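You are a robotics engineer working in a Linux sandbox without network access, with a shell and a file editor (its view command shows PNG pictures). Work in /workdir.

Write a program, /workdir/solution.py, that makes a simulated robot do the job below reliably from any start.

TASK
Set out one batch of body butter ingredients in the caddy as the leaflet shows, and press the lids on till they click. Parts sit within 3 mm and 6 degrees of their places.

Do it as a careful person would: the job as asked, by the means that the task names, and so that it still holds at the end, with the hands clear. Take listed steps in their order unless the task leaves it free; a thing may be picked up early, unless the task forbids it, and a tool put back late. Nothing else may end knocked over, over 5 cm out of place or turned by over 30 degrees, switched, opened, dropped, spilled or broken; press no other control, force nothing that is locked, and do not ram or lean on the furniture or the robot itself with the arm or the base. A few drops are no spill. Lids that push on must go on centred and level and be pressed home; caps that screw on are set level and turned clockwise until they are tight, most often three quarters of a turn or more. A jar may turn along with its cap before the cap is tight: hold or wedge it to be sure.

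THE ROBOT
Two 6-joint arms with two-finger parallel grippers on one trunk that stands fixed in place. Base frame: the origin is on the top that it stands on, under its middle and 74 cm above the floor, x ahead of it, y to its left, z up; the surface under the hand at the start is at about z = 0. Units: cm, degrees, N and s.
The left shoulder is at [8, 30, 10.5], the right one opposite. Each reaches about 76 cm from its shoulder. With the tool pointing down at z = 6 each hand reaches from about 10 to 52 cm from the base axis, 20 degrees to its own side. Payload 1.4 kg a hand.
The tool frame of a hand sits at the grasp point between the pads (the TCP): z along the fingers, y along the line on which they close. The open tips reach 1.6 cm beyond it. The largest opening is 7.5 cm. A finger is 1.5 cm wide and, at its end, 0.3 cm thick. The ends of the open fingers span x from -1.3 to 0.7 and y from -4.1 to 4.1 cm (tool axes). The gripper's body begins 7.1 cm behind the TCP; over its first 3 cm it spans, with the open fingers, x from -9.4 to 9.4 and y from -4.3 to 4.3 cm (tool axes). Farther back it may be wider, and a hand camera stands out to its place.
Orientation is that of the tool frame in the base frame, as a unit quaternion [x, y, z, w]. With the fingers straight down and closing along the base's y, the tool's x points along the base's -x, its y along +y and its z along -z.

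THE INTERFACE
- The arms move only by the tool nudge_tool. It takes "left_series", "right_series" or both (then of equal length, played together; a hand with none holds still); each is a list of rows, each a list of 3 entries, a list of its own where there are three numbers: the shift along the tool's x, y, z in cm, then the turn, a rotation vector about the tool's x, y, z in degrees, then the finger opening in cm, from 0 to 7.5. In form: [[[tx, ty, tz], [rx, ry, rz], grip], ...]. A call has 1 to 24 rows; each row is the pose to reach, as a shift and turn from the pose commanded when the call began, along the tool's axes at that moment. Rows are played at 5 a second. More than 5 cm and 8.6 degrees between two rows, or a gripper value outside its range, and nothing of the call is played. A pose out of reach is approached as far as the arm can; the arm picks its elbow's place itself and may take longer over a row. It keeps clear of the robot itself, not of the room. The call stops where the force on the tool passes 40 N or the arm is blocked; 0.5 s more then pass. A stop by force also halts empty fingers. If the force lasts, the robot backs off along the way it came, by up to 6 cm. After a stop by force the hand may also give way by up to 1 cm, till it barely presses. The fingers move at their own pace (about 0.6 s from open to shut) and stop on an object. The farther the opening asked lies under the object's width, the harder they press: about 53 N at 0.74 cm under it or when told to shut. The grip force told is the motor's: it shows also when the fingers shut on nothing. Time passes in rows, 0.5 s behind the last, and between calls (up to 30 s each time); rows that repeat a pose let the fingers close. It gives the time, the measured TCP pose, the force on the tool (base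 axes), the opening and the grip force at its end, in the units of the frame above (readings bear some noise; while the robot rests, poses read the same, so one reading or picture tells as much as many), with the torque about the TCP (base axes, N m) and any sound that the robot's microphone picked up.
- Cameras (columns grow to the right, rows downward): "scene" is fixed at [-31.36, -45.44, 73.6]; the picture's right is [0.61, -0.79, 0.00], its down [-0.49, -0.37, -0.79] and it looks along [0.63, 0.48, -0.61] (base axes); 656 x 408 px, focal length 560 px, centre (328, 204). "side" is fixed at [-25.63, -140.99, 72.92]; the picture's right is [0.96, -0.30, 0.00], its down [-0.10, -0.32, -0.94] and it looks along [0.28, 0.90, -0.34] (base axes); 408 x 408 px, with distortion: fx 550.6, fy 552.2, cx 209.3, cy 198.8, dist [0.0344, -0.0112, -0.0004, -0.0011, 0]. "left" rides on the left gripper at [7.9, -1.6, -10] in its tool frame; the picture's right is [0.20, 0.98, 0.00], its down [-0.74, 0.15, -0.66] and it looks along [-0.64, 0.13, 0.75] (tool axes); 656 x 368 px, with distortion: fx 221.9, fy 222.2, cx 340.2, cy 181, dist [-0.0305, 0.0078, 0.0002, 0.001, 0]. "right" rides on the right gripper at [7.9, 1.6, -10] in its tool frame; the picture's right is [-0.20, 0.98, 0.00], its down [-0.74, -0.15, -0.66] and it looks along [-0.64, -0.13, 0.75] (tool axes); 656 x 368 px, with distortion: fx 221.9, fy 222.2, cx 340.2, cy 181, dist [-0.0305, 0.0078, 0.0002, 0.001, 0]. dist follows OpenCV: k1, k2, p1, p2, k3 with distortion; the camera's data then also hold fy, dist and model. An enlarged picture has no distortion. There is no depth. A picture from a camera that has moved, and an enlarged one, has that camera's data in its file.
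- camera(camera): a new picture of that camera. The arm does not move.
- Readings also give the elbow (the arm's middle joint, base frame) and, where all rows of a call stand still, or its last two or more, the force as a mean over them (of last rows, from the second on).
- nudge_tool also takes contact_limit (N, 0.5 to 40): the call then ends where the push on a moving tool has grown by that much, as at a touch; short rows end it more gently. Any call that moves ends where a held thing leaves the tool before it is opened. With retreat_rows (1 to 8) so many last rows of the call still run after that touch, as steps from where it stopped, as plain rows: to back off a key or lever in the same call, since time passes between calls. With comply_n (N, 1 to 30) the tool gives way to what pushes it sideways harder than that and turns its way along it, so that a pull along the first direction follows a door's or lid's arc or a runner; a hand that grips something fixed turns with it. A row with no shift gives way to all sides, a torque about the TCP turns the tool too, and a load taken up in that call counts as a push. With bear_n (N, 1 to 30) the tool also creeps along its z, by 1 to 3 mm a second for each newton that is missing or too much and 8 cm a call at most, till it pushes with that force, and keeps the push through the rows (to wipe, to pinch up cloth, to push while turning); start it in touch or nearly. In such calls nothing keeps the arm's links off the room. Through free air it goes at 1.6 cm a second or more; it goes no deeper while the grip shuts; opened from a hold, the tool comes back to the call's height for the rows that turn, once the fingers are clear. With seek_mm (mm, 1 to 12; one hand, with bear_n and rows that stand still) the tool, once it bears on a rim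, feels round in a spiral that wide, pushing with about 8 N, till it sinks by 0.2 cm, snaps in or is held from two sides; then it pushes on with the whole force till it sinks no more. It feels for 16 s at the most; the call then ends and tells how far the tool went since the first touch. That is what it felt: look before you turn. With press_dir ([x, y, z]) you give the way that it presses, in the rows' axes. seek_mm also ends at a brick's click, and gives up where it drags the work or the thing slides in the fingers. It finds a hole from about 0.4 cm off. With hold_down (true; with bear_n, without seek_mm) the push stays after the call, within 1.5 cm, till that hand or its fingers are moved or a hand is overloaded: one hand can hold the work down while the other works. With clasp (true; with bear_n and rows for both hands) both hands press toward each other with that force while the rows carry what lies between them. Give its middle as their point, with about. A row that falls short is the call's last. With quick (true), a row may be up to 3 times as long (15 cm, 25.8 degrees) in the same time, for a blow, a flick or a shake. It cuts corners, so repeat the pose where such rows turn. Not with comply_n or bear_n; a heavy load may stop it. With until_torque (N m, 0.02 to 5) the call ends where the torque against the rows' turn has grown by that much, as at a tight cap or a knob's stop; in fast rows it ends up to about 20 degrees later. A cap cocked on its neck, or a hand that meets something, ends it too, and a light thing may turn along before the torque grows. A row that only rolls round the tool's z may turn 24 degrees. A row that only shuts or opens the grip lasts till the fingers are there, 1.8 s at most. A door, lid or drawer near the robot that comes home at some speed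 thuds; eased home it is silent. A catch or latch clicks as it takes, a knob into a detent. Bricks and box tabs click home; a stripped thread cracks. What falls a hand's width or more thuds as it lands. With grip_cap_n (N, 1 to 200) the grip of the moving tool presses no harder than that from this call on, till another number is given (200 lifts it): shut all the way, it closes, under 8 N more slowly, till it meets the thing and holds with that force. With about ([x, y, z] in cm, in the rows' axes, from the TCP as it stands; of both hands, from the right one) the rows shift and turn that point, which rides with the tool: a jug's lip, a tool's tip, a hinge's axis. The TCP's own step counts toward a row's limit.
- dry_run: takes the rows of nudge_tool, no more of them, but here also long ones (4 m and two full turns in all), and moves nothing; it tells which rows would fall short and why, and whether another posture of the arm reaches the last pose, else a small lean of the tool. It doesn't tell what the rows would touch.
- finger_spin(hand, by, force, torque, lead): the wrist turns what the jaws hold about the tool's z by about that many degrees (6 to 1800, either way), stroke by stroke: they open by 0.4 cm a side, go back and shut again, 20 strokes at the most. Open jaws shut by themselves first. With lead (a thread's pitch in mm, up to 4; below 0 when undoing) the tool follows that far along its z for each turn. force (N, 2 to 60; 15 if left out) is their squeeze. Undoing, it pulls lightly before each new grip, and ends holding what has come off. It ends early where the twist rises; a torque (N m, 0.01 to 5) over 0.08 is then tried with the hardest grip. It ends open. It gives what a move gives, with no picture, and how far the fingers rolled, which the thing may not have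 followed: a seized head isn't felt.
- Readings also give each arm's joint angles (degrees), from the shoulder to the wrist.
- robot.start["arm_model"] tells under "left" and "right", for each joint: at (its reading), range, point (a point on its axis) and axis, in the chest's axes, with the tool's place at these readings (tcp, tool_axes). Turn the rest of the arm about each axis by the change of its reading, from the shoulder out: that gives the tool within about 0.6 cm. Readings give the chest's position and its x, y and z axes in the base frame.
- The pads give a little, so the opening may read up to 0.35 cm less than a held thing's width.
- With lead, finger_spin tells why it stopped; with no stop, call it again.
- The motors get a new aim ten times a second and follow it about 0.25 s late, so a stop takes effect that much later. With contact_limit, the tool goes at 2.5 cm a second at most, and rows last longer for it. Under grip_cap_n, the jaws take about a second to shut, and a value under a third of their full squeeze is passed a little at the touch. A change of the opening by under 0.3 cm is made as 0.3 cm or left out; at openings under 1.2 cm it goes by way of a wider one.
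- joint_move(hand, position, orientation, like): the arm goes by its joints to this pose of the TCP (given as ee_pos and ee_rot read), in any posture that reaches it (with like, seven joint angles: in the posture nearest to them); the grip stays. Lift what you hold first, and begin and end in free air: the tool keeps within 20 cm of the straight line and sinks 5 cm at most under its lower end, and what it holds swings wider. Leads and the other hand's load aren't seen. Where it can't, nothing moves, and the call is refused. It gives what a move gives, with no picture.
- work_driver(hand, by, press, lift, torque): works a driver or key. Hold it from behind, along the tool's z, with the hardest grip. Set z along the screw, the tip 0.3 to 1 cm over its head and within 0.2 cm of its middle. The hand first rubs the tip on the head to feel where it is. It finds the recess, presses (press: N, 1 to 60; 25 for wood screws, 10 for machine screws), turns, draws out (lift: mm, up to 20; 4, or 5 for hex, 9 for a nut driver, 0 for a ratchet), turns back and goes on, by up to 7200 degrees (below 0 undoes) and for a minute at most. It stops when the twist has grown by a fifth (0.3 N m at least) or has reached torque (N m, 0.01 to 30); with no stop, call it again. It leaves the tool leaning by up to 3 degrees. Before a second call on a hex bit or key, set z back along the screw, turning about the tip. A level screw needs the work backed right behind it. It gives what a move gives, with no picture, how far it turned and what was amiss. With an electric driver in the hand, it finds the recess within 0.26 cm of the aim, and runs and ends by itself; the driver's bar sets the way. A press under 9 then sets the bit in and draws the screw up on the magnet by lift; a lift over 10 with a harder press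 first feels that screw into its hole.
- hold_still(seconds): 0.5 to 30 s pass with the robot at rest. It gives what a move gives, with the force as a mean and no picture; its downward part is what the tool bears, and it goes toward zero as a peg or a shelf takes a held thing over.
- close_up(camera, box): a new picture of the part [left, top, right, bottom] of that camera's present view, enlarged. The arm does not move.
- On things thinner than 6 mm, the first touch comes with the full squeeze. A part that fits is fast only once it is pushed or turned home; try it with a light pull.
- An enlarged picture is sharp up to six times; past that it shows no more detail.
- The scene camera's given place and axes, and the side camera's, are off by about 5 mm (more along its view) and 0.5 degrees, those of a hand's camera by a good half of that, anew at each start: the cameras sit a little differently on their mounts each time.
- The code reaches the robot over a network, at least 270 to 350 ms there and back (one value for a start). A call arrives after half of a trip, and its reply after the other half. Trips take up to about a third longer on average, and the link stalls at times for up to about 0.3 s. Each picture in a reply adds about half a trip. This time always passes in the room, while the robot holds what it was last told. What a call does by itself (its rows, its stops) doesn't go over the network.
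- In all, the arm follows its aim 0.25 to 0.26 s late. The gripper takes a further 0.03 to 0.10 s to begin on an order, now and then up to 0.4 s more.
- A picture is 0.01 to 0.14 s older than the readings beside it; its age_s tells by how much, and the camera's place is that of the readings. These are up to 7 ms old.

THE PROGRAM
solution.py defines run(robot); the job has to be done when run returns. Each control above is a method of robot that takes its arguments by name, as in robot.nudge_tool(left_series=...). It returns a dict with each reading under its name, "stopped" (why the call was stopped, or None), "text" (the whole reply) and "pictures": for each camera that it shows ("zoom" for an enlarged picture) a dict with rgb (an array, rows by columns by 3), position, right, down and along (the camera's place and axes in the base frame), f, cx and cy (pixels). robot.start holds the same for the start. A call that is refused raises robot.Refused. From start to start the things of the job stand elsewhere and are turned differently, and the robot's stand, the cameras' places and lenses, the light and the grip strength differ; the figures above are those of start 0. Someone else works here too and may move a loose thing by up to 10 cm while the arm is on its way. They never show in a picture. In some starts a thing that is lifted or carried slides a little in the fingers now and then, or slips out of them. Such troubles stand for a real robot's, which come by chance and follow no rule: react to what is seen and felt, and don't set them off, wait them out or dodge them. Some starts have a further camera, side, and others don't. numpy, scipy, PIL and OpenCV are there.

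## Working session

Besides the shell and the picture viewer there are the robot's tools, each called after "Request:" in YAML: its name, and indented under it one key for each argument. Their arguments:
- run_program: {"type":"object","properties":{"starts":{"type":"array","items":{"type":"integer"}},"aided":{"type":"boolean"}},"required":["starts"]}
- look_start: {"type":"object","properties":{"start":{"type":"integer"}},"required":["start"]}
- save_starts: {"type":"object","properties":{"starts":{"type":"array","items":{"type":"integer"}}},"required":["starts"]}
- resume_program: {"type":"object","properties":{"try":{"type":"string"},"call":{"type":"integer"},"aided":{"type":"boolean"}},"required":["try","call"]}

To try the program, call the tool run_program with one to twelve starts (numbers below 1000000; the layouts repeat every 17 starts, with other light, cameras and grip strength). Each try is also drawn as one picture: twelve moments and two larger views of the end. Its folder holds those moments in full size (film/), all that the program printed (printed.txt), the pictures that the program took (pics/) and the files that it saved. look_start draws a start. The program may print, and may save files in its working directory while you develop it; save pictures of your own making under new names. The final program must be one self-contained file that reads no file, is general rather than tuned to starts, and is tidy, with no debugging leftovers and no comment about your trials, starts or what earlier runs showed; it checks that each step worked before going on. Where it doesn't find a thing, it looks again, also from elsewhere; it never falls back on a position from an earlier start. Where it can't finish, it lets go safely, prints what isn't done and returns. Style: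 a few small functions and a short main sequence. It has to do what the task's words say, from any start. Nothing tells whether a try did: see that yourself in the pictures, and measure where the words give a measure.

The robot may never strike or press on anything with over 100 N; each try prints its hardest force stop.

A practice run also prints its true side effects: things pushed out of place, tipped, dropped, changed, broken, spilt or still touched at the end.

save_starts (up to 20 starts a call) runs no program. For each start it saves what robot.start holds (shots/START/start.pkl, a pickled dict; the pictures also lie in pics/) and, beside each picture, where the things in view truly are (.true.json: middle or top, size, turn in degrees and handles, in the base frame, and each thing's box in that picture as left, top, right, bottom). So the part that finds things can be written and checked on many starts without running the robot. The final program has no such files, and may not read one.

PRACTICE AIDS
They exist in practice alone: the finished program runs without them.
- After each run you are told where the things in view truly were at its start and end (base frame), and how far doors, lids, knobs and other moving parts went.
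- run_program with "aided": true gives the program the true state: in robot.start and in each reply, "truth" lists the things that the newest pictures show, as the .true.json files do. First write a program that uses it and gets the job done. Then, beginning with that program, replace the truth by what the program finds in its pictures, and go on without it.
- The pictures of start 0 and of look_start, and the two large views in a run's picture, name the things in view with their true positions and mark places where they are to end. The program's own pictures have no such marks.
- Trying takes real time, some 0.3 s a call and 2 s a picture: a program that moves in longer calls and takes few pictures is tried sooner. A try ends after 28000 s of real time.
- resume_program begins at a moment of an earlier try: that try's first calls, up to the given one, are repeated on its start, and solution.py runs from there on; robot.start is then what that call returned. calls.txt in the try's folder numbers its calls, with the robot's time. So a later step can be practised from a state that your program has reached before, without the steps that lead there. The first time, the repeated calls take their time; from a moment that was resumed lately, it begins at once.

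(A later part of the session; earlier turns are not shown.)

```bash
cd /workdir/dev; cat src/a_geom.py src/b_arm.py src/c_view.py
```

```text
from collections import namedtuple
from functools import cached_property, lru_cache

import cv2
import numpy as np
from scipy.ndimage import distance_transform_edt, gaussian_filter1d
from scipy.optimize import least_squares
from scipy.spatial.transform import Rotation

UP = np.array([0.0, 0.0, 1.0])
DOWN = np.diag([-1.0, 1.0, -1.0])


def unit(v):
    return v / np.maximum(np.linalg.norm(v, axis=-1, keepdims=True), 1e-9)


def turn(vector):
    return cv2.Rodrigues(np.asarray(vector, float))[0]


def turn_of(R):
    return Rotation.from_matrix(R).as_rotvec()


def yaw_of(T):
    return np.arctan2(T[1, 0], T[0, 0])


def pose(place=(0, 0, 0), R=np.eye(3)):
    T = np.eye(4)
    T[:3, :3], T[:3, 3] = R, place
    return T


def carry(T, points):
    return np.asarray(points, float) @ T[:3, :3].T + T[:3, 3]


def standing(place, axis=UP):
    """A round thing's pose from its middle and axis."""
    normal = np.cross(UP, axis) + [1e-6, 0, 0]
    return pose(place, turn(unit(normal) * np.arctan2(np.linalg.norm(normal), axis[2])))


def angle(a, b):
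    """Degrees between two unit vectors."""
    return np.degrees(np.arccos(np.clip(a @ b, -1, 1)))


def nudged(T, x):
    """T shifted by x[:3] and turned about its own origin by x[3:], in the outer axes."""
    return pose(T[:3, 3] + x[:3], turn(x[3:6]) @ T[:3, :3])


class Chain:
    """The kinematics of one arm: a turn, three parallel bends, a sideways bend and a roll."""

    def __init__(self, start, side):
        model = start["arm_model"][side]
        points = np.array(model["point"]) + start["chest position"]
        shoulder, elbow, wrist = points[[1, 3, 4]]
        tool = pose(np.add(model["tcp"], start["chest position"]), np.array(model["tool_axes"]).T)
        cross = points[6] + np.dot(points[5] - points[6], model["axis"][6]) * np.array(model["axis"][6])
        self.base = np.r_[points[0, :2], shoulder[2]]
        self.links = np.linalg.norm([shoulder - self.base, elbow - shoulder, wrist - elbow, cross - wrist], axis=1)
        self.crook = np.arccos(unit(elbow - shoulder) @ unit(wrist - elbow)) - np.radians(model["at"][3])
        self.cross = carry(np.linalg.inv(tool), cross) * [1, 0, 1]
        self.limits = np.radians(np.array(model["range"])[[0, 1, 3, 4, 5, 6]].T)

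    def forward(self, q):
        slopes = np.array([np.pi / 2, q[1], q[1] + q[2] + self.crook, q[1] + q[2] + q[3]])
        out, up = self.links @ np.sin(slopes), self.links @ np.cos(slopes)
        R = turn(q[0] * UP) @ turn([0, slopes[3] - np.pi, 0]) @ turn([q[4] - np.pi / 2, 0, 0]) @ turn(q[5] * UP) @ DOWN
        return pose(self.base + [out * np.cos(q[0]), out * np.sin(q[0]), up] - R @ self.cross, R)

    def inverse(self, T):
        x, y, up = carry(T, self.cross) - self.base
        swing = np.arctan2(y, x)
        R = turn(-swing * UP) @ T[:3, :3] @ DOWN
        pitch, side, roll = np.arctan2(R[0, 2], R[2, 2]), -np.arcsin(R[1, 2]), np.arctan2(R[1, 0], R[1, 1])
        offset, upper, fore, last = self.links
        out, up = np.hypot(x, y) - offset + last * np.sin(pitch), up + last * np.cos(pitch)
        bend = np.arccos(np.clip((out ** 2 + up ** 2 - upper ** 2 - fore ** 2) / (2 * upper * fore), -1, 1))
        shoulder = np.arctan2(out, up) - np.arctan2(fore * np.sin(bend), upper + fore * np.cos(bend))
        elbow = bend - self.crook
        return np.array([swing, shoulder, elbow, pitch + np.pi - shoulder - elbow, side + np.pi / 2, roll])
PLAY = np.radians([0.21, 0.52, 0.46, 0.32, 0.3, 0.3])  # how far a joint trails its command
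STICK = np.array([1.5, 12, 12, 6, 6, 6])  # lead taken up for each unit of motion after a reversal
OPEN = 7.5


class Arm:
    """Moves one arm. Poses are true ones: the readings, corrected by the arm's calibration."""

    def __init__(self, robot, side):
        self.robot, self.side = robot, side
        self.chain = Chain(robot.start, side)
        self.offsets, self.shift, self.gain = np.zeros(6), np.zeros(3), np.ones(3)
        self.lag, self.grip, self.load, self.clicks = np.zeros(6), OPEN, None, 0
        self.read(robot.start)
        self.lens = lens = robot.start["pictures"][side]
        axes = Rotation.from_matrix(np.array([lens["right"], lens["down"], lens["along"]]).T).as_matrix()
        self.camera = np.linalg.inv(self.reading) @ pose(lens["position"], axes)

    def read(self, reply):
        self.reply = reply
        R = Rotation.from_quat(reply[self.side + "_ee_rot"]).as_matrix()
        self.reading = pose(reply[self.side + "_ee_pos"], R)
        self.q = self.chain.inverse(self.reading)
        self.opening = reply[self.side + "_opening"]
        self.clicks += any(line.startswith("heard") and ("snap" in line or "click" in line) for line in reply.get("text", "").split("\n"))

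    def forward(self, q):
        return pose(self.shift) @ self.chain.forward(q + self.offsets)

    def inverse(self, T):
        return self.chain.inverse(pose(-self.shift) @ T) - self.offsets

    @property
    def tool(self):
        return self.forward(self.q)

    def play(self, joints, grip=None, **options):
        """One call through these joint readings, each joint led by its play."""
        self.grip = self.grip if grip is None else grip
        origin = np.linalg.inv(self.chain.forward(self.q + self.lag))
        rows, lag, last = [], self.lag, self.q
        for q in joints:
            lag, last = np.clip(lag + STICK * (q - last), -PLAY, PLAY), q
            step = origin @ self.chain.forward(q + lag)
            rows.append([step[:3, 3].tolist(), np.degrees(turn_of(step[:3, :3])).tolist(), float(self.grip)])
        self.read(self.robot.nudge_tool(**{self.side + "_series": rows}, **options))
        self.lag = np.clip(lag + last - self.q, -PLAY, PLAY) * (not self.reply["stopped"])
        return self.reply

    def view(self, picture, q, opening, margin=0.012):
        view = View(picture, self.forward(q) @ self.camera, self.gain)
        for piece in hand_pieces(opening):
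            view.hide(carry(self.forward(q), piece), margin)
        return view

    def follow(self, corners, pace=3.5, grip=None, **options):
        """Goes through these joint readings at so many cm a row; False if it was stopped."""
        way = np.vstack([np.linspace(a, b, 12) for a, b in zip([self.q, *corners], corners)])
        poses = [self.chain.forward(q) for q in way]
        rows = np.cumsum([0] + [max(np.linalg.norm(b[:3, 3] - a[:3, 3]) / pace, np.linalg.norm(turn_of(a[:3, :3].T @ b[:3, :3])) / 0.11) + 1e-6
                                for a, b in zip(poses, poses[1:])])
        at = np.linspace(0, rows[-1], int(rows[-1]) + 2)[1:]
        joints = np.array([np.interp(at, rows, column) for column in way.T]).T
        for part in np.array_split(joints, len(joints) // 23 + 1):
            if self.play([*part, part[-1]], grip, **options)["stopped"]:
                return False
        return True

    def line(self, tool, pace=2.0, grip=None, **options):
        """Goes straight to the tool pose."""
        now = self.tool
        change = np.r_[tool[:3, 3] - now[:3, 3], turn_of(tool[:3, :3] @ now[:3, :3].T)]
        return self.follow([self.inverse(nudged(now, share * change)) for share in (0.25, 0.5, 0.75, 1)], pace, grip, **options)

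    def settle(self, tool, within=0.15):
        """Corrects small errors of place till the tool is that near the pose."""
        for _ in range(3):
            if np.linalg.norm(self.tool[:3, 3] - tool[:3, 3]) > within:
                self.line(tool, 1)

    def fingers(self, opening, **options):
        self.grip = opening
        self.read(self.robot.nudge_tool(**{self.side + "_series": [[[0, 0, 0], [0, 0, 0], opening]] * 2}, **options))

    def snap(self, box=(0, 0, 656, 368)):
        reply = self.robot.close_up(camera=self.side, box=[int(b) for b in box])
        if self.side + "_ee_pos" in reply:
            self.read(reply)
        return reply["pictures"]["zoom"], self.q, self.opening

    def look(self, point=None, radius=4.0):
        """The whole view, or an enlarged one of that much around a point."""
        if point is None:
            return self.view(*self.snap())
        whole = View(self.lens, self.tool @ self.camera)
        half = np.clip(radius * whole.scale(point) * np.array([1.3, 1]), [40, 31], [239, 184])
        middle = np.clip(whole.project(point), half, [656, 368] - half)
        return self.view(*self.snap(np.r_[middle - half, middle + half]))
def hand_pieces(opening):
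    """The corners of the fingers and of the gripper's body at their two ends, in the tool's axes."""
    def end(corners, ys):
        return [(x, y, z) for x, z in corners for y in ys]

    h = opening / 2
    fingers = [[end([(-0.6, 1.6), (0.7, 1.6)], (s * h, s * (h + 0.3))), end([(-9.4, -5.5), (0.7, -6)], (s * h, s * (h + 2.5)))] for s in (-1, 1)]
    return np.array(fingers + [[end([(-9.4, z), (0.7, z)], (-4.6, 4.6)) for z in (-6, -9)]])


class View:
    """A picture and the pose of its camera. What the hand hides reads as NaN."""

    def __init__(self, picture, T, gain=1.0):
        self.rgb, self.T = (picture["rgb"] * gain).astype(np.float32), T
        self.f, self.centre = picture["f"], np.array([picture["cx"], picture["cy"]])

    def hide(self, points, margin):
        mask = np.zeros(self.rgb.shape[:2], np.uint8)
        hull = cv2.convexHull(np.clip(self.project(points.reshape(-1, 3)), -2e4, 2e4).astype(np.int32))
        cv2.fillConvexPoly(mask, hull, 1)
        cv2.polylines(mask, [hull], True, 1, max(1, int(2 * margin * self.f)))
        self.rgb[mask > 0] = np.nan

    @cached_property
    def edges(self):
        """For each pixel the distance to the nearest edge, and that edge's doubled direction times its clearness."""
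        smooth = cv2.GaussianBlur(np.sqrt(self.rgb) * 16, (5, 5), 0.8)
        dx, dy = (np.nan_to_num(cv2.Sobel(smooth, -1, *order)) for order in ((1, 0), (0, 1)))
        lines = cv2.Canny(dx.astype(np.int16), dy.astype(np.int16), 12, 20, L2gradient=True)
        distance, nearest = distance_transform_edt(lines == 0, return_indices=True)
        doubled = (((dy - 1j * dx) ** 2).sum(2) / ((dx ** 2 + dy ** 2).sum(2) + 900))[tuple(nearest)]
        return np.dstack([distance + 0 * smooth[..., 0], doubled.real, doubled.imag]).astype(np.float32)

    def project(self, points):
        local = (np.asarray(points, float) - self.T[:3, 3]) @ self.T[:3, :3]
        return local[..., :2] / np.maximum(local[..., 2:], 0.01) * self.f + self.centre

    def ray(self, uv):
        return np.r_[(uv - self.centre) / self.f, 1] @ self.T[:3, :3].T

    def scale(self, point):
        """Pixels to the centimetre at that point."""
        return self.f / np.maximum(1.0, (point - self.T[:3, 3]) @ self.T[:3, 2])

    def worth(self, points):
        """How well the points show, from 0 to 1."""
        return np.isfinite(self.colours(points)[:, 0]) * np.clip(2.5 - np.linalg.norm(points - self.T[:3, 3], axis=1) / 22, 0, 1)

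    def colours(self, points):
        return sample(self.rgb, self.project(points))

    def across(self, points, tangents):
        """Where points of an outline show, and the direction across the outline there."""
        uv = self.project(points)
        along = unit(self.project(points + 0.01 * tangents) - uv)
        return uv, along[..., ::-1] * [-1, 1]


def sample(image, uv):
    grid = np.resize(np.clip(uv, -9, 9999).astype(np.float32), (uv.size // 256 + 1, 128, 2))
    values = cv2.remap(image, grid, None, cv2.INTER_LINEAR, borderValue=(np.nan,) * 4)
    return values.reshape(-1, 3)[:uv.size // 2].reshape(*uv.shape[:-1], 3)


def nearest_edges(view, uv, normals, signs, reach):
    """Offsets in pixels to the best edge across each outline point, and the edges' strengths."""
    blur = max(0.7, reach / 5)
    steps = np.arange(-24, 25) * (reach + 3 * blur) / 24
    profiles = sample(view.rgb, uv[:, None] + normals[:, None] * steps[:, None])
    profiles = gaussian_filter1d(profiles, 0.5 * blur / (steps[1] - steps[0]), axis=1, order=1, truncate=3) * blur / (steps[1] - steps[0])
    strength = np.where(signs[:, None] == 0, np.linalg.norm(profiles, axis=2) / 1.7, signs[:, None] * profiles.mean(2))
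    seen = np.isfinite(strength[:, np.abs(steps) <= reach / 2]).all(1)
    strength = np.nan_to_num(strength)
    peaks = (strength >= np.roll(strength, 1, 1)) & (strength >= np.roll(strength, -1, 1)) & (np.abs(steps) <= reach)
    best = np.clip((np.sqrt(np.maximum(strength, 0)) * peaks * np.exp(-0.7 * (steps / reach) ** 2)).argmax(1), 1, 47)
    a, b, c = (strength[np.arange(len(uv)), best + k] for k in (-1, 0, 1))
    offsets = steps[best] + (steps[1] - steps[0]) * np.clip((a - c) / np.minimum(2 * (a - 2 * b + c), -1e-6), -1, 1)
    return offsets, np.where(seen, b * (best > 1), np.nan)


def fit(view, outline, T, spread, reaches):
    """Refines the pose T of a thing till its outline lies on the picture's edges.

    spread: how far T may be off (cm and radians); reaches: how far edges are sought, round by round (cm).
    Gives the pose, the share of the visible outline that fits, and the share that is visible.
    """
    x, spread = np.zeros(6), np.repeat(spread, 6 // len(spread))
    for reach in reaches:
        now = nudged(T, x)
        points, tangents, signs = outline(carry(np.linalg.inv(now), view.T[:3, 3]))
        uv, normals = view.across(carry(now, points), tangents @ now[:3, :3].T)
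        reach = max(1.5, reach * view.scale(now[:3, 3]))
        offsets, strength = nearest_edges(view, uv, normals, signs, reach)
        clear = np.nan_to_num(strength) ** 2 / (np.nan_to_num(strength) ** 2 + 9)
        slopes = np.array([((view.project(carry(nudged(T, x + d), points)) - uv) * normals).sum(1) for d in 1e-4 * np.eye(6)]).T / 1e-4
        step, noise = np.zeros(6), max(0.4, reach / 6)
        for width in noise * np.array([6, 4, 2, 1.5, 1, 1]):
            weights = clear / (1 + ((offsets - slopes @ step) / width) ** 2) ** 2 / (2 * noise) ** 2
            step = np.linalg.solve((slopes.T * weights) @ slopes + np.diag(spread ** -2.0), slopes.T @ (weights * offsets) - x / spread ** 2)
        x = x + step
    seen = np.isfinite(strength)
    fits = clear * (np.abs(offsets - slopes @ step) < 2 * noise)
    return nudged(T, x), fits.sum() / max(1, seen.sum()), seen.mean()


LABELS = [(u - 3.53, u + 3.53, -1.63, 0.63) for u in (-8.2, 0, 8.2)] + [(u - 2.92, u + 2.92, -4.975, -3.435) for u in (-4.4, 4.4)]
CADDY, CADDY_TOP = (-12.8, 12.8, -7.0, 7.0), 3.5
BOARD, BOARD_TOP = (-16.0, 16.0, -33.0, 33.0), 1.0
STEP = 0.4  # of the maps in which flat things are sought
GRID = np.stack(np.meshgrid(np.arange(-10, 75, STEP), np.arange(-75, 95, STEP), indexing="ij"), -1)


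def rectangles(boxes, sign, spacing):
    """The outline of flat rectangles, for fit."""
    points, tangents = [], []
    for u0, u1, v0, v1 in boxes:
        corners = np.array([(u0, v0, 0), (u1, v0, 0), (u1, v1, 0), (u0, v1, 0)])
        for a, b in zip(corners, np.roll(corners, -1, 0)):
            row = np.linspace(a, b, int(np.linalg.norm(b - a) / spacing) + 3)[1:-1]
            points.extend(row)
            tangents.extend([unit(b - a)] * len(row))
    return np.array(points), np.array(tangents), np.full(len(points), sign)


def inside(boxes, xy, T=pose(), margin=0.0):
    """Whether the places lie in any of the boxes, which are given in the axes of the level pose T."""
    u, v = np.moveaxis((xy - T[:2, 3]) @ T[:2, :2], -1, 0)
    return np.any([(u > a - margin) & (u < b + margin) & (v > c - margin) & (v < d + margin) for a, b, c, d in boxes], 0)


def ground(view, height):
    """The view's colours on the map's grid at that height, as far as it sees well."""
    points = np.dstack([GRID, np.full(GRID.shape[:2], height)])
    near = np.linalg.norm(points - view.T[:3, 3], axis=2, keepdims=True) < 70
    return np.where(near, view.colours(points), np.nan)


def match(values, height, pattern, radius, yaws):
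    """The best score and pose of a flat pattern in a map, at one of the turns given in degrees."""
    values = np.nan_to_num(values).astype(np.float32)
    span = np.arange(-int(radius / STEP), int(radius / STEP) + 1) * STEP
    around, best = np.stack(np.meshgrid(span, span, indexing="ij"), -1), (-np.inf, None)
    for yaw in np.radians(yaws):
        kernel = pattern(around @ turn(yaw * UP)[:2, :2]).astype(np.float32)
        scores = cv2.filter2D(values, -1, kernel / np.abs(kernel).sum(), borderType=cv2.BORDER_CONSTANT)
        at = np.unravel_index(scores.argmax(), scores.shape)
        if scores[at] > best[0]:
            best = scores[at], pose([*GRID[at], height], turn(yaw * UP))
    return best


def greenness(rgb):
    return np.clip((rgb[..., 1] / (rgb[..., 0] + 1) - 1.12) * 12, -1, 1)


def label_or_wood(rgb):
    wood = np.clip((rgb[..., 0] / (rgb[..., 1] + 5) - 1.1) * 8, 0, 1)
    return np.clip((rgb.min(-1) - 140) / 50, 0, 1) - wood


def caddy_outline(eye):
    return CADDY_OUTLINE


CADDY_OUTLINE = rectangles(LABELS, -1, 0.5)


def find_caddy(view, like=None):
    """The caddy's pose, or None; like is a pose with about the right turn. The camera may be tipped."""
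    def pattern(uv):
        return 3.0 * inside(LABELS, uv) - inside([CADDY], uv)

    yaws = np.arange(0, 360, 5) if like is None else np.degrees(yaw_of(like)) + np.arange(-10, 11, 5)
    T, found = view.T, []
    for pitch in np.radians([-6, -3, 0, 3, 6]):
        view.T = nudged(T, np.r_[0, 0, 0, pitch * unit(np.cross(T[:3, 2], UP))])
        score, caddy = match(label_or_wood(ground(view, CADDY_TOP)), CADDY_TOP, pattern, 15, yaws)
        found.append((score, T @ np.linalg.inv(view.T) @ caddy))
    view.T = T
    caddy, share, seen = fit(view, caddy_outline, max(found, key=lambda f: f[0])[1], (3, 0.1), (1, 0.7, 0.5, 0.3, 0.15, 0.1))
    return caddy if share > 0.88 and seen > 0.65 else None


def find_board_and_leaflet(views):
    """The poses of the green board and of the leaflet's foot, from the middle colours of all views."""
    maps = np.sort([ground(view, 0.7) for view in views], 0)
    middle = np.take_along_axis(maps, np.isfinite(maps).sum(0, keepdims=True) // 2 % len(views), 0)[0]
    board = match(greenness(middle), 0, lambda uv: 2.0 * inside([BOARD], uv) - inside([BOARD], uv, margin=3), 41, range(-90, 90, 2))[1]
    white = np.clip(middle.min(2) - 150, -30, 30)
    white[inside([BOARD], GRID, board)] = -30
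    foot, around = [(0, 2.5, -21, 21), (0, 6, -21, -18), (0, 6, 18, 21)], [(-2.5, 0, -21, 21), (0, 6, -24, -21), (0, 6, 21, 24)]
    return board, match(white, 0, lambda uv: 1.0 * inside(foot, uv) - inside(around, uv), 25, range(-40, 41, 2))[1]
```

```bash
cd /workdir/dev; cat src/d_calib.py src/e_room.py src/f_parts.py
```

```text
def balance_colours(arm, pictures):
    """Sets the camera's gains so that the board shows its usual green."""
    pixels = np.concatenate([p["rgb"][::4, ::4].reshape(-1, 3) for p in pictures]).astype(float)
    green = pixels[(pixels[:, 1] > 1.12 * pixels[:, 0]) & (pixels[:, 1] > pixels[:, 2]) & (pixels[:, 1] > 70)]
    if len(green) > 100:
        arm.gain = np.array([116, 145, 133]) / np.median(green, 0)


def calibrate_camera(arm, pictures):
    """Finds where the camera truly sits from the open fingertips, which stay dark in all pictures."""
    view, A, b = View(pictures[0], arm.camera), np.zeros((3, 3)), np.zeros(3)
    bright = cv2.resize(np.sort([p["rgb"].max(2) for p in pictures], 0)[-3], None, fx=4, fy=4, interpolation=cv2.INTER_CUBIC)
    for tip in np.array([(0.7, -3.9, 1.6), (0.7, 3.9, 1.6)]):
        size = int(4 * view.scale(tip))
        u, v = ((view.project(tip) + 0.5) * 4).astype(int) - size
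        window = bright[v:v + 2 * size, u:u + 2 * size]
        rows, cols = np.nonzero(window < np.percentile(window, [3, 45]).mean())
        apex = np.array([u + cols[rows <= rows.min() + size / 10].mean(), v + rows.min()])
        ray = unit(view.ray((apex + 0.5) / 4 - 0.5))
        A, b = A + np.eye(3) - np.outer(ray, ray), b + tip - ray * (ray @ tip)
    arm.camera[:3, 3] = np.linalg.solve(A, b)


def calibrate_arms(arms, sightings, caddy):
    """Fits the arms' joint offsets and the level caddy's pose to sightings (arm, q, caddy in the camera's axes)."""
    def apply(x):
        for arm, (offsets, slip) in zip(arms, [(x[k:k + 6], x[k + 6:k + 9]) for k in (3, 12)]):
            rest = arm.chain.inverse(pose(arm.chain.base + [34, 0, 1.5], DOWN))
            arm.offsets = offsets.copy()
            arm.shift = (arm.chain.forward(rest) - arm.chain.forward(rest + offsets))[:3, 3] + slip
        return pose([x[0], x[1], CADDY_TOP], turn(x[2] * UP))

    def errors(x):
        back = np.linalg.inv(apply(x))
        gaps = [back @ arm.forward(q) @ arm.camera @ seen for arm, q, seen in sightings]
        spread = np.tile([0.015, 0.012, 0.012, 0.08, 0.05, 0.06, 0.5, 0.5, 0.5], 2)
        return np.concatenate([np.r_[gap[:3, 3] / 0.2, turn_of(gap[:3, :3]) / 0.007] for gap in gaps] + [x[3:] / spread])

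    result = least_squares(errors, np.r_[caddy[:2, 3], yaw_of(caddy), np.zeros(18)], loss="soft_l1")
    return apply(result.x), result.fun[:-18].reshape(-1, 6)
def solid(T, height, radius=0.0, half=(0, 0)):
    """An upright prism on the pose T: a cylinder, a box or a box with round corners."""
    return np.r_[np.linalg.inv(T)[:3].ravel(), height, radius, half]


def clearance(solids, balls):
    """The least gap between any of the solids and any of the balls (x, y, z, radius)."""
    frames, sizes = solids[:, :12].reshape(-1, 3, 4), solids[:, 12:, None]
    local = frames[:, :, :3] @ balls[:, :3].T + frames[:, :, 3:]
    side = np.linalg.norm(np.maximum(np.abs(local[:, :2]) - sizes[:, 2:], 0), axis=1) - sizes[:, 1]
    up = np.maximum(-local[:, 2], local[:, 2] - sizes[:, 0])
    return (np.hypot(np.maximum(side, 0), np.maximum(up, 0)) - balls[:, 3]).min()


def carry_balls(T, balls):
    return np.c_[carry(T, balls[:, :3]), balls[:, 3]]


def hand_balls(arm, opening):
    """Balls that cover the hand with a margin, in the tool's axes."""
    balls = [(*(a + share * (b - a)), 0.2 + 0.3 * share) for finger in hand_pieces(opening)[:2] for a, b in zip(*finger)
             for share in (0, 0.1, 0.2, 0.35, 0.5, 0.75, 1)]
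    balls += [(x, y, -7.4, 1.9) for x in (-8, -4.4, -0.8) for y in (-3.2, 0, 3.2)]
    balls += [(-4.4, 0, z, 3.8) for z in (-11, -14, -17)]
    lens = arm.camera[:3, 3]
    return np.array(balls + [(2, lens[1] / 3, -10.5, 1.7), (5, lens[1] * 2 / 3, -11, 1.7), (*(lens + [0.3, 0, -0.8]), 2.3)])


def wrist_balls(arm, tool):
    """Balls that cover the wrist's motors."""
    q = arm.chain.inverse(tool)
    wrist = pose(carry(tool, arm.chain.cross), turn(q[0] * UP) @ turn([0, q[1:4].sum() - np.pi, 0]))
    return carry_balls(wrist, np.array([(6.5, 0, 0, 4.7), (5, 0, 5, 4.0), (0, 0, 7.4, 5.0)]))


def arm_solids(arm, tool):
    """An arm's foot, upper arm and shoulder, with the margin that the robot itself keeps."""
    q = arm.chain.inverse(tool)
    shoulder = pose(arm.chain.base, turn(q[0] * UP)) @ pose([arm.chain.links[0], 0, 0], turn([0, q[1], 0]))
    return [solid(pose(arm.chain.base * [1, 1, 0]), 9, 4.3), solid(shoulder, arm.chain.links[1], 2.1, (1.2, 2.0)),
            solid(shoulder @ pose([0, 4.2, 0], turn([np.pi / 2, 0, 0])), 8.4, 4.2)]


TRUNK = [solid(pose(), 4.5, 5.3), solid(pose(), 11, 4.0), solid(pose([0, 0, 8], turn([0, -0.33, 0])), 60, 2.8)]

# Heights count from a part's middle. hold: where the pads take it. Its edges show as rings (radius, height,
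# and the way that the hiding end face looks: 1 up, -1 down, 0 for glass) and as walls (radius, from, to).
Shape = namedtuple("Shape", "radius height hold squeeze rings walls")
POT = Shape(2.3, 3.8, 1.0, 20, ((2.3, 1.9, 0), (2.06, 1.9, 0), (2.3, -1.53, 0), (2.3, -1.78, -1)), ((2.3, -1.8, 1.9),))
DISC = Shape(1.8, 1.5, 0.65, 5, ((1.79, 0.65, 1), (1.79, -0.65, -1)), ((1.79, -0.65, 0.65),))
LID = Shape(2.6, 1.3, 0.5, 30, ((2.6, 0.65, 1), (2.6, -0.57, -1)), ((2.6, -0.6, 0.65),))
VIAL = Shape(1.45, 7.0, 0.3, 20, ((1.0, 3.5, 1), (1.07, 1.7, -1), (1.45, -3.35, -1)), ((1.08, 1.7, 3.5), (1.45, -3.4, 0.5)))
KINDS = {"pot": (POT, None), "lid": (LID, (158, 163, 170)),
         "beeswax": (DISC, (200, 141, 66)), "shea butter": (DISC, (229, 215, 88)),
         "coconut oil": (DISC, (228, 232, 229)), "cocoa butter": (DISC, (102, 74, 58)),
         "lavender": (VIAL, (42, 53, 92)), "tea tree": (VIAL, (38, 67, 46)), "clove": (VIAL, (51, 48, 38))}


class Part:
    """A round thing. Its pose T has the origin in its middle and z along its axis."""

    def __init__(self, kind, T, score=1.0):
        self.kind, self.shape, self.T, self.score = kind, KINDS[kind][0], T, score

    @property
    def middle(self):
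        return self.T[:3, 3]

    def solid(self):
        return solid(self.T @ pose(-self.shape.height / 2 * UP), self.shape.height, self.shape.radius + 0.2)

    def balls(self):
        reach = max(0, self.shape.height / 2 - 0.7)
        return np.array([(0, 0, z, self.shape.radius + 0.3) for z in (-reach, 0, reach)])

    def touches(self, other):
        return clearance(self.solid()[None], carry_balls(other.T, other.balls())) < -1.0


class Room:
    """What is known of the bench. Seated parts have their poses in the caddy's axes."""

    def __init__(self, arms, caddy, board, leaflet):
        self.arms, self.caddy, self.board, self.leaflet = arms, caddy, board, leaflet
        self.loose, self.seated, self.failures = [], [], []

    def other(self, arm):
        return self.arms[arm is self.arms[0]]

    def floor(self, xy):
        """The height of what things stand on there."""
        return np.where(inside([CADDY], xy, self.caddy), CADDY_TOP, BOARD_TOP * inside([BOARD], xy, self.board))

    def solids(self, arm, but=()):
        """What that arm has to keep clear of while the other is parked; the first three are the tops."""
        other = self.other(arm)
        parked = other.forward(mirrored(other, PARKED))
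        fixed = [solid(pose(-5 * UP), 5, 200), solid(self.board, BOARD_TOP, 0, BOARD[1::2]),
                 solid(self.caddy @ pose(-2.5 * UP), 2.5, 0, CADDY[1::2]),
                 solid(self.leaflet @ pose(R=turn([0, 0.6, 0])) @ pose([3.5, 0, 0]), 33, 0, (3, 22)), solid(parked @ pose([-2, 0, -28]), 30, 11)]
        parts = [p for p in self.loose if p not in but] + [Part(p.kind, self.caddy @ p.T) for p in self.seated if p not in but]
        return np.array(fixed + arm_solids(other, parked) + TRUNK + [p.solid() for p in parts])
RANDOM = np.random.default_rng(0)
CHANCE = 0.15  # the share of an outline that meets edges where there is no such thing


@lru_cache
def curves(shape, count):
    """Radius, height, angle (a multiple of the grazing one, plus a rest) and face of the points of an outline."""
    s, one = np.linspace(-1, 1, count), np.ones(count)
    rings = [(r * one, z * one, *arc) for r, z, face in shape.rings for arc in ((s, 0 * s, 0 * s), (-s, np.pi * (1 + s), face * one))]
    walls = [(r * one, np.linspace(z0, z1, count), side * one, 0 * s, 0 * s) for r, z0, z1 in shape.walls for side in (-1, 1)]
    return np.array(rings + walls, np.float32).transpose(1, 0, 2)


def outlines(view, shape, middles, axes, count):
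    """For many poses, the curves of the shape's outline as complex pixels, and which of the curves show."""
    r, z, grazing, rest, face = curves(shape, count)
    middles, axes = ((v @ view.T[:3, :3]).astype(np.float32) for v in (middles - view.T[:3, 3], axes))
    above = -(middles * axes).sum(1, keepdims=True)
    front = -middles - above * axes
    around = np.arccos(np.minimum(1, r[:, :1] / np.linalg.norm(front, axis=1)[:, None, None])) * grazing + rest
    frames = np.array([middles, unit(front), np.cross(axes, unit(front)), axes]).transpose(2, 0, 1)[..., None, None]
    cos, sin = r * np.cos(around), r * np.sin(around)
    x, y, depth = (middle + cos * ahead + sin * aside + z * axis for middle, ahead, aside, axis in frames)
    return (x + 1j * y) * (view.f / np.maximum(depth, 1)) + complex(*view.centre), face[:, 0] * (above - z[:, 0]) >= 0


def agreement(view, shape, middles, axes, blur, count):
    """For many poses, the share of the outline that lies along edges; blur is what counts as near, in cm."""
    uv, shows = outlines(view, shape, middles, axes, count)
    along, uv = uv[..., 2:] - uv[..., :-2] + 1e-6, uv[..., 1:-1]
    distance, cos, sin = np.moveaxis(sample(view.edges, np.stack([uv.real, uv.imag], 3)), 3, 0)
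    doubled, near = along / along.conj(), np.maximum(1, blur * view.scale(middles))[:, None, None]
    value = np.maximum(0, cos * doubled.real + sin * doubled.imag) ** 2 / (1 + (distance / near) ** 2)
    length = np.abs(along) * shows[..., None]
    rareness = 1 - (doubled.conj() * np.average(doubled, (1, 2), length, keepdims=True)).real  # straight lines count less
    return np.average(np.nan_to_num(value, nan=CHANCE), (1, 2), length * rareness)


def evolve(views, shape, T, spread, blurs, size, count):
    """Searches round the pose T; spread is that of the shift and of the axis, in T's axes. Gives score and pose."""
    tries = np.vstack([np.zeros(5), RANDOM.normal(size=(4 * size, 5))])
    for blur in blurs:
        shifts, axes = tries[:, :3] * spread[:3], unit(np.c_[tries[:, 3:] * spread[3:], np.ones(len(tries))])
        scores = np.mean([agreement(view, shape, carry(T, shifts), axes @ T[:3, :3].T, blur, count) for view in views], 0)
        order = np.argsort(0.004 * (tries ** 2).sum(1) - scores)[:size // 4]
        a, b, c = tries[RANDOM.choice(order, (3, size))]
        tries = np.vstack([tries[order], a + 0.6 * (b - c) + 0.1 * blur * RANDOM.normal(size=a.shape)])
    return scores[order[0]], T @ standing(shifts[order[0]], axes[order[0]])


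def locate(view, shape, T, spread):
    """Score and pose of a thing in an enlarged view."""
    return max((evolve([view], shape, T, spread, np.geomspace(0.3, 0.025, 22), 120, 14) for _ in range(4)), key=lambda found: found[0])


def colour_of(views, shape, T):
    """The colour of a vial's glass below and above its label, or of another part's top."""
    ring = np.array([turn(a * UP)[0] for a in np.radians(np.arange(0, 360, 30))])
    colours = []
    for view in views:
        front = ring[np.argsort(ring @ carry(np.linalg.inv(T), view.T[:3, 3]))[-4:]]
        points = [1.4 * front + z * UP for z in (-2.8, -2.3, 0.5)] if shape is VIAL else [r * ring + shape.height / 2 * UP for r in (0.5, 1.1)]
        colours.extend(view.colours(carry(T, np.vstack(points))))
    return np.ma.median(np.ma.masked_invalid(colours), 0).filled(0)


def kind_of(views, shape, T):
    """How oddly coloured the thing is for the likeliest kind of that shape, and that kind."""
    if shape is POT:
        return 0, "pot"
    seen = np.log(colour_of(views, shape, T) + 5)
    gaps = {kind: seen - np.log(np.add(colour, 5)) for kind, (its, colour) in KINDS.items() if its is shape}
    return min((np.hypot(np.std(gap) / 0.06, np.mean(gap) / 0.3), kind) for kind, gap in gaps.items())


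def rests(room, shape):
    """Sets of middles and axes in which the shape can rest: upright or tipped over the board's edge, and lying."""
    grid = GRID[::2, ::2]
    floor = room.floor(grid)
    reach = np.min([np.linalg.norm(grid - arm.chain.base[:2], axis=2) for arm in room.arms], 0)
    free = (reach < 62) & (grid[..., 0] > 0) & (floor < CADDY_TOP) & ~inside([(-shape.radius, 99, -21, 21)], grid, room.leaflet)
    slope = np.dstack(np.gradient(cv2.GaussianBlur(np.minimum(floor, BOARD_TOP), (0, 0), 1.3)))
    edge = free & (np.linalg.norm(slope, axis=2) > 0.025)
    places, level = np.dstack([grid, floor])[free], np.zeros((free.sum(), 3))
    tipped = np.c_[grid[edge], np.full(edge.sum(), 0.75)], unit(np.c_[-unit(slope[edge]), np.full(edge.sum(), shape.radius / 0.85)])
    yield np.vstack([places, tipped[0]]) + shape.height / 2 * UP, np.vstack([level + UP, tipped[1]])
    if shape.height > shape.radius:
        headings = [turn(a * UP)[0] for a in np.radians(np.arange(0, 360, 30))]
        yield np.vstack([places + shape.radius * UP] * len(headings)), np.vstack([level + heading for heading in headings])


def likely_poses(views, shape, middles, axes):
    """Those of the given poses that agree best with the views, well apart."""
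    total, seen = np.zeros((2, len(middles)))
    for view in views:
        worth = view.worth(middles)
        which = np.nonzero(worth)[0]
        for some in (which[k:k + 4000] for k in range(0, len(which), 4000)):
            total[some] += worth[some] * agreement(view, shape, middles[some], axes[some], 0.4, 6)
        seen += worth
    scores = (total + CHANCE / 2) / (seen + 0.5)
    for _ in range(20):
        best = scores.argmax()
        if scores[best] > 0.22:
            yield standing(middles[best], axes[best])
        scores[np.linalg.norm(middles[:, :2] - middles[best, :2], axis=1) < 2.5] = 0


def find_parts(room, views):
    """The loose parts that these views show."""
    found, kept = [], []
    for shape in (POT, LID, DISC, VIAL):
        for T in (T for poses in rests(room, shape) for T in likely_poses(views, shape, *poses)):
            worth = np.array([view.worth(carry(T, 2.5 * np.vstack([np.eye(3), -np.eye(3)]))).mean() for view in views])
            near = [views[k] for k in np.argsort(-worth)[:6] if worth[k] > worth.max() / 3]
            score, T = evolve(near, shape, T, (0.4, 0.4, 0.3, 0.15, 0.15), np.geomspace(0.3, 0.1, 12), 80, 8)
            odd, kind = kind_of(near[:4], shape, T)
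            found.append(Part(kind, T, score - 0.05 * max(0, odd - 1.5) - 0.15 / len(near)))
    for part in sorted(found, key=lambda part: -part.score):
        if part.score > 0.235 and not any(part.touches(other) for other in kept):
            kept.append(part)
    return kept
```

```bash
cd /workdir/dev; cat src/g_plan.py src/h_survey.py t3.py t1.py data.py mock.py sheet.py; ls /tmp/k1* ; ls ../runs | tail -50; ls ..
```

```text
RISE = 4.0  # the straight way down to a grasp or a seat
TRAVEL = 10.0  # the height that the hand and its load keep on their way
LEANS = range(-90, 91, 10)
READY = np.radians([0, -15, 105, 76, 90, 0])
RIM = 2.5  # of a seated pot, over the caddy's top
Stance = namedtuple("Stance", "cost tool")
Plan = namedtuple("Plan", "cost arm lean part goal")
NO_STANCE, NO_PLAN = Stance(np.inf, None), Plan(np.inf, None, None, None, None)


def slack(arm, T):
    """Degrees that the joints have left at the tool pose T; below zero where it is out of reach."""
    q = np.array([arm.inverse(T), arm.chain.inverse(T)])
    stretch = (q[:, 2].min() + arm.chain.crook) / 2 - 0.1
    return np.degrees(min(stretch, np.min(q - arm.chain.limits[0]), np.min(arm.chain.limits[1] - q)))


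def held_at(shape, lean):
    """The part's pose in the tool's axes when the fingers lean by so many degrees to its axis."""
    R = turn([0, -np.radians(lean), 0]) @ DOWN
    return np.linalg.inv(pose(shape.hold * UP - 0.9 * R[:, 2], R))


def above(tool, rise):
    """The tool so far out in the direction nearest to straight up that runs along the pads."""
    return pose(rise * unit(UP - tool[2, 1] * tool[:3, 1])) @ tool


def gap_at(arm, tool, balls, solids):
    balls = carry_balls(tool, balls)
    return min(clearance(solids, np.vstack([balls, wrist_balls(arm, tool)])), clearance(np.array(arm_solids(arm, tool)), balls))


def stance(arm, held, T, opening, solids, like=None):
    """The best tool pose that has the held part at T, of all turns about its axis."""
    balls, best = hand_balls(arm, opening), NO_STANCE
    for yaw in np.radians(np.arange(0, 360, 10)):
        tool = T @ pose(R=turn(yaw * UP)) @ np.linalg.inv(held)
        spare = -1 if tool[2, 2] > -0.45 or slack(arm, tool) < 2 else min(slack(arm, tool), slack(arm, above(tool, RISE)))
        if spare < 2:
            continue
        q = arm.inverse(tool)
        cost = 6 / spare + q[5] ** 2 * 0.3 + (q[4] - np.pi / 2) ** 2 + 6 * tool[2, 1] ** 2 + 2 * (1 + tool[2, 2])
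        cost += 0 if like is None else 6 * np.linalg.norm(turn_of(tool[:3, :3] @ like[:3, :3].T))
        if cost > best.cost or clearance(solids[:3], carry_balls(tool, balls)) <= 0:
            continue
        gap = min(gap_at(arm, above(tool, rise), balls, solids[3:]) for rise in (0, RISE / 2, RISE))
        if gap > 0 and cost + 0.5 / (gap + 0.15) < best.cost:
            best = Stance(cost + 0.5 / (gap + 0.15), tool)
    return best


def mouth(goal):
    """How far above its seat a part is when its foot enters the well or meets the pot's rim."""
    return goal.shape.height / 2 + RIM * (goal.shape in (DISC, LID)) - goal.middle[2]


def drop(goal):
    """How far above its seat a part is let go."""
    return mouth(goal) - 0.3 if goal.shape is DISC else 0


def take_stance(room, arm, held, part, like=None):
    return stance(arm, held, part.T, 2 * part.shape.radius + 1.6, room.solids(arm, [part]), like)


def seat_stance(room, arm, held, goal, leaving=None, like=None):
    below = [part for part in room.seated if np.allclose(part.middle[:2], goal.middle[:2])]
    T = room.caddy @ pose(drop(goal) * UP) @ goal.T
    return stance(arm, held, T, 2 * goal.shape.radius + 1.0, room.solids(arm, [leaving, *below]), like)


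def grips(room, part, leans):
    """The ways to take the part; those that have failed before cost more."""
    for arm in (arm for arm in room.arms if np.linalg.norm(part.middle - arm.chain.base) < 66):
        for lean in leans:
            cost = take_stance(room, arm, held_at(part.shape, lean), part).cost + 20 * max(0, 0.35 - part.score)
            cost += sum(2 + 2 * (old.arm is arm and old.lean == lean) for old in room.failures if np.linalg.norm(old.part.middle - part.middle) < 2)
            if cost < np.inf:
                yield Plan(cost, arm, lean, part, None)


def direct_plan(room, parts, goal):
    """The best way to bring one of the parts to the goal in a single grip."""
    best, leans = NO_PLAN, [lean for lean in LEANS if abs(lean) <= (60 if goal.shape in (POT, VIAL) else 30)]
    for grip in sorted((grip for part in parts for grip in grips(room, part, leans)), key=lambda grip: grip.cost):
        if grip.cost + 0.5 < best.cost:
            cost = grip.cost + seat_stance(room, grip.arm, held_at(goal.shape, grip.lean), goal, grip.part).cost
            best = grip._replace(cost=cost, goal=goal) if cost < best.cost else best
    return best


def lifted(arm, q, height):
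    """Joints that have the tool so much higher, leaning it outward as far as its reach asks."""
    T = pose(height * UP) @ arm.forward(q)
    for lean in np.radians(np.arange(0, 60, 3)):
        leaning = nudged(T, np.r_[0, 0, 0, lean * np.sin(q[0]), -lean * np.cos(q[0]), 0])
        if slack(arm, leaning) > 1:
            return arm.inverse(leaning)
    return np.clip(q - [0, height / 45, 0, 0, 0, 0], *arm.chain.limits)


def lowest(tool, balls):
    return (carry(tool, balls[:, :3])[:, 2] - balls[:, 3]).min()


def way_over(arm, q, balls, solids):
    """The least gap and the corners of the roomiest way up and across till the tool is over its pose at q."""
    best = (-np.inf, None)
    for extra in (0, 3, 7):
        first, last = (lifted(arm, end, max(0, TRAVEL + extra - lowest(arm.forward(end), balls))) for end in (arm.q, q))
        drawn_in = np.r_[(first[0] + last[0]) / 2, READY[1:]]
        for corners in ([first, last], [first, drawn_in, last]):
            steps = np.vstack([np.linspace(a, b, 12) for a, b in zip(corners, corners[1:])])
            gap = min(gap_at(arm, arm.forward(step), balls, solids) for step in steps)
            if gap > best[0] + 0.2:
                best = gap, corners
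            if best[0] > 1.2:
                return best
    return best
# Joint angles of the left arm from which it sees the bench; the right arm's are mirrored.
LOOKOUTS = np.radians([(10, 15, 78, 82, 90, 0), (40, -20, 113, 78, 90, 0), (0, -20, 113, 78, 90, 0), (-35, 18, 74, 82, 90, 0),
                       (-50, -20, 113, 78, 90, 0), (-55, -15, 108, 82, 95, 80), (-60, -20, 113, 80, 85, -90), (15, -15, 108, 82, 85, -80)])
PARKED = np.radians([45, -30, 120, 78, 90, 0])


def mirrored(arm, q):
    return q if arm.side == "left" else q * [-1, 1, 1, 1, -1, -1] + [0, 0, 0, 0, np.pi, 0]


def pictures_all_round(arm):
    shots = []
    for q in LOOKOUTS:
        arm.follow([mirrored(arm, q)])
        shots.append(arm.snap())
    arm.follow([mirrored(arm, PARKED)])
    return shots


def first_survey(arms):
    """Calibrates both arms against the caddy; gives the room and the views of it."""
    shots, sightings, caddy = {}, [], None
    for arm in arms:
        shots[arm] = pictures_all_round(arm)
        balance_colours(arm, [shot[0] for shot in shots[arm]])
        calibrate_camera(arm, [shot[0] for shot in shots[arm]])
        for shot in shots[arm][3:] + shots[arm][:3]:
            view = arm.view(*shot)
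            found = find_caddy(view, caddy)
            if found is not None:
                caddy = found
                sightings.append((arm, shot[1], np.linalg.inv(view.T) @ found))
    caddy, _ = calibrate_arms(arms, sightings, caddy)
    views = [arm.view(*shot) for arm in arms for shot in shots[arm]]
    return Room(arms, caddy, *find_board_and_leaflet(views)), views
from core import *
K=pickle.load(open('/tmp/k1','rb'))
def goal(kind,u,v,z):return Part(kind,pose([u,v,z]))
G=[goal('pot',u,3.6,.6) for u in(-8.2,0,8.2)]+[goal('beeswax',-8.2,3.6,-.15)]+[goal(k,u,3.6,z) for k,u in(('shea butter',0),('coconut oil',8.2)) for z in(-.15,1.35)]+[goal('lid',u,3.6,2.3) for u in(-8.2,0,8.2)]+[goal('tea tree',9.5,-4.2,2.2),goal('lavender',-9.5,-4.2,2.2)]
def pworld(n):
    room,V,T=world(n);room.loose=[Part(k,P,s) for s,k,P in K[n] if s>.235]
    for A in room.arms:A.q=mirrored(A,PARKED)
    return room
if __name__=='__main__':
  for n in map(int,sys.argv[1:]):
    room=pworld(n);t=time.time();o=[]
    for g in G:
        p=direct_plan(room,[p for p in room.loose if p.kind==g.kind],g)
        if p.arm is None:o.append('NONE '+g.kind);continue
        A=p.arm;h=held_at(g.shape,p.lean);a=take_stance(room,A,h,p.part).tool;b=seat_stance(room,A,h,g,p.part).tool
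        if room.other(A).q[0]!=mirrored(room.other(A),PARKED)[0]:room.other(A).q=mirrored(room.other(A),PARKED)
        gaps=[]
        for tool,balls in((a,hand_balls(A,2*g.shape.radius+1.6)),(b,np.vstack([hand_balls(A,2*g.shape.radius),carry_balls(h,p.part.balls())]))):
            S=room.solids(A,[p.part]);q=A.inverse(above(tool,RISE));gp,c=way_over(A,q,balls,S)
            ends=min(gap_at(A,A.forward(x),balls,S) for x in np.vstack([np.linspace(A.q,c[0],5),np.linspace(c[-1],q,5)]));gaps+=[gp,ends];A.q=q
        room.loose.remove(p.part);room.seated.append(g)
        o.append(f'{g.kind[:3]}:{A.side[0]}{p.lean}:{p.cost:.0f}'+(f'{np.round(gaps,1)}' if min(gaps)<.3 else ''))
    print(n,'%.0fs'%(time.time()-t),' '.join(o),flush=True)
from core import *
OUT={}
for n in map(int,sys.argv[2:]):
    room,V,T=world(n);t=time.time();K=find_parts(room,V);o=[];found=[]
    for sc,p in K:
        q=min(T,key=lambda t:np.linalg.norm(p.middle-t['centre']));d=np.linalg.norm(p.middle-q['centre']);da=abs(angle(p.T[:3,2],UP)-q['tilt'])
        if d<1 and NAMES[q['name']]==p.kind:found.append(q);o.append(f'{p.kind[:3]}{sc*100:.0f}'+(f'(d{d:.1f} a{da:.0f})' if d>.55 or da>7 else ''))
        elif sc>.27:o.append(f'X{p.kind[:3]}{sc*100:.0f}@{p.middle[0]:.0f},{p.middle[1]:.0f}')
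    print(n,'%.0fs'%(time.time()-t),' '.join([x for i,x in enumerate(o) if i>11 or len(x)>5]),'MISSED',[(t['name'],t['centre']) for t in T if t not in found],flush=True);OUT[n]=[(sc,p.kind,p.T) for sc,p in K]
pickle.dump(OUT,open(sys.argv[1],'wb'))
import pickle,json,glob,numpy as np
RUNS=sorted(glob.glob('/workdir/runs/01[01]_start*'))
def load(k): return pickle.load(open(RUNS[k]+'/data.pkl','rb'))
def truth(n):
    T={}
    for f in glob.glob(f'/workdir/shots/{n%17}/pics/*.true.json'):
        for t in json.load(open(f))['things']: T[(t['name'],tuple(np.round(t['centre'])))]=t
    T=list(T.values());yb=[0,0,0,0,0][0]
    yb=[19,-1,-1,-1,29,-1,-1,9,-1,-1,4,-1,4,-1,9,9,29][n%17]
    extra=[('clove vial',[21.6,yb+8.5,4.5]),('cocoa butter disc',[36.6,yb+20,1.8]),('cocoa butter disc',[44.1,yb+27.5,1.8])]
    if n%17==3: extra.append(('pot lid',[17.4,-22,1.7]))
    if n%17==16: extra.append(('coconut oil disc',[28.3,63.1,1.4]))
    for nm,c in extra:
        if not any(t['name']==nm and np.linalg.norm(np.subtract(t['centre'],c))<1 for t in T):T.append(dict(name=nm,centre=c,tilt=0))
    return T,yb
from vis import *
class Mock:
    class Refused(Exception):pass
    def __init__(s,n):
        s.start=pickle.load(open(f'/workdir/shots/{n%17}/start.pkl','rb'));s.r={k:v for k,v in s.start.items()};s.n=0;s.t=0
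        s.T={k:pose(s.r[k+'_ee_pos'],Rot.from_quat(s.r[k+'_ee_rot']).as_matrix()) for k in('left','right')}
        s.K={k:Kin(s.start,k) for k in s.T};s.q={k:s.K[k].q0 for k in s.T}
    def nudge_tool(s,**kw):
        for k in s.T:
            rows=kw.get(k+'_series')
            if not rows:continue
            assert len(rows)<=24;s.t+=len(rows)*.2+1
            pp=np.zeros(6)
            for r in rows:
                v=np.r_[r[0],r[1]];assert np.linalg.norm((v-pp)[:3])<=5 and np.linalg.norm((v-pp)[3:])<=8.6,(v,pp);pp=v
                T=s.T[k]@pose(v[:3],rv(np.radians(v[3:])));s.q[k],ok=s.K[k].ik(T,s.q[k]);assert ok,np.degrees(s.q[k])
            s.T[k]=T;s.r[k+'_ee_pos']=T[:3,3].tolist();s.r[k+'_ee_rot']=Rot.from_matrix(T[:3,:3]).as_quat().tolist()
            s.r[k+'_joint angles']=np.insert(np.degrees(s.q[k]),2,0).tolist();s.r[k+'_opening']=rows[-1][2]
        return dict(s.r)
    def dry_run(s,**kw):return dict(text='short')
    def hold_still(s,**kw):return dict(s.r)
    def camera(s,camera):return dict(pictures=s.start["pictures"])
    def close_up(s,camera,box):
        assert all(0<=b for b in box);return dict(pictures=dict(zoom=s.start['pictures'][camera]))
if __name__=='__main__':
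    import runpy,sys
    os.chdir('/tmp')
    for n in sys.argv[1:]:
        m=Mock(int(n));runpy.run_path('/workdir/solution.py')['run'](m);print('ok',m.t)
import sys,cv2,numpy as np
def sheet(ims,out,cols=2,scale=1):
    ims=[cv2.resize(i,None,fx=scale,fy=scale,interpolation=cv2.INTER_AREA) if scale!=1 else i for i in ims]
    h=max(i.shape[0] for i in ims);w=max(i.shape[1] for i in ims)
    rows=(len(ims)+cols-1)//cols
    M=np.zeros((rows*h,cols*w,3),np.uint8)
    for k,i in enumerate(ims):
        if i.ndim==2:i=np.dstack([i]*3)
        M[k//cols*h:k//cols*h+i.shape[0],k%cols*w:k%cols*w+i.shape[1]]=i
    cv2.imwrite(out,M[:,:,::-1])
if __name__=='__main__':
    sheet([cv2.imread(f)[:,:,::-1] for f in sys.argv[4:]],sys.argv[1],int(sys.argv[2]),float(sys.argv[3]))
/tmp/k1
002_start0
003_start0
004_start0
004_start17
005_start15
006_start0
007_start0
009_start106
010_start119
010_start120
010_start121
010_start122
010_start123
010_start124
010_start125
010_start126
010_start127
010_start128
010_start129
010_start130
011_start131
011_start132
011_start133
011_start134
011_start135
012_start1
012_start18
013_start9
014_start17
dev
pics
runs
shots
solution.py
start0
v
```

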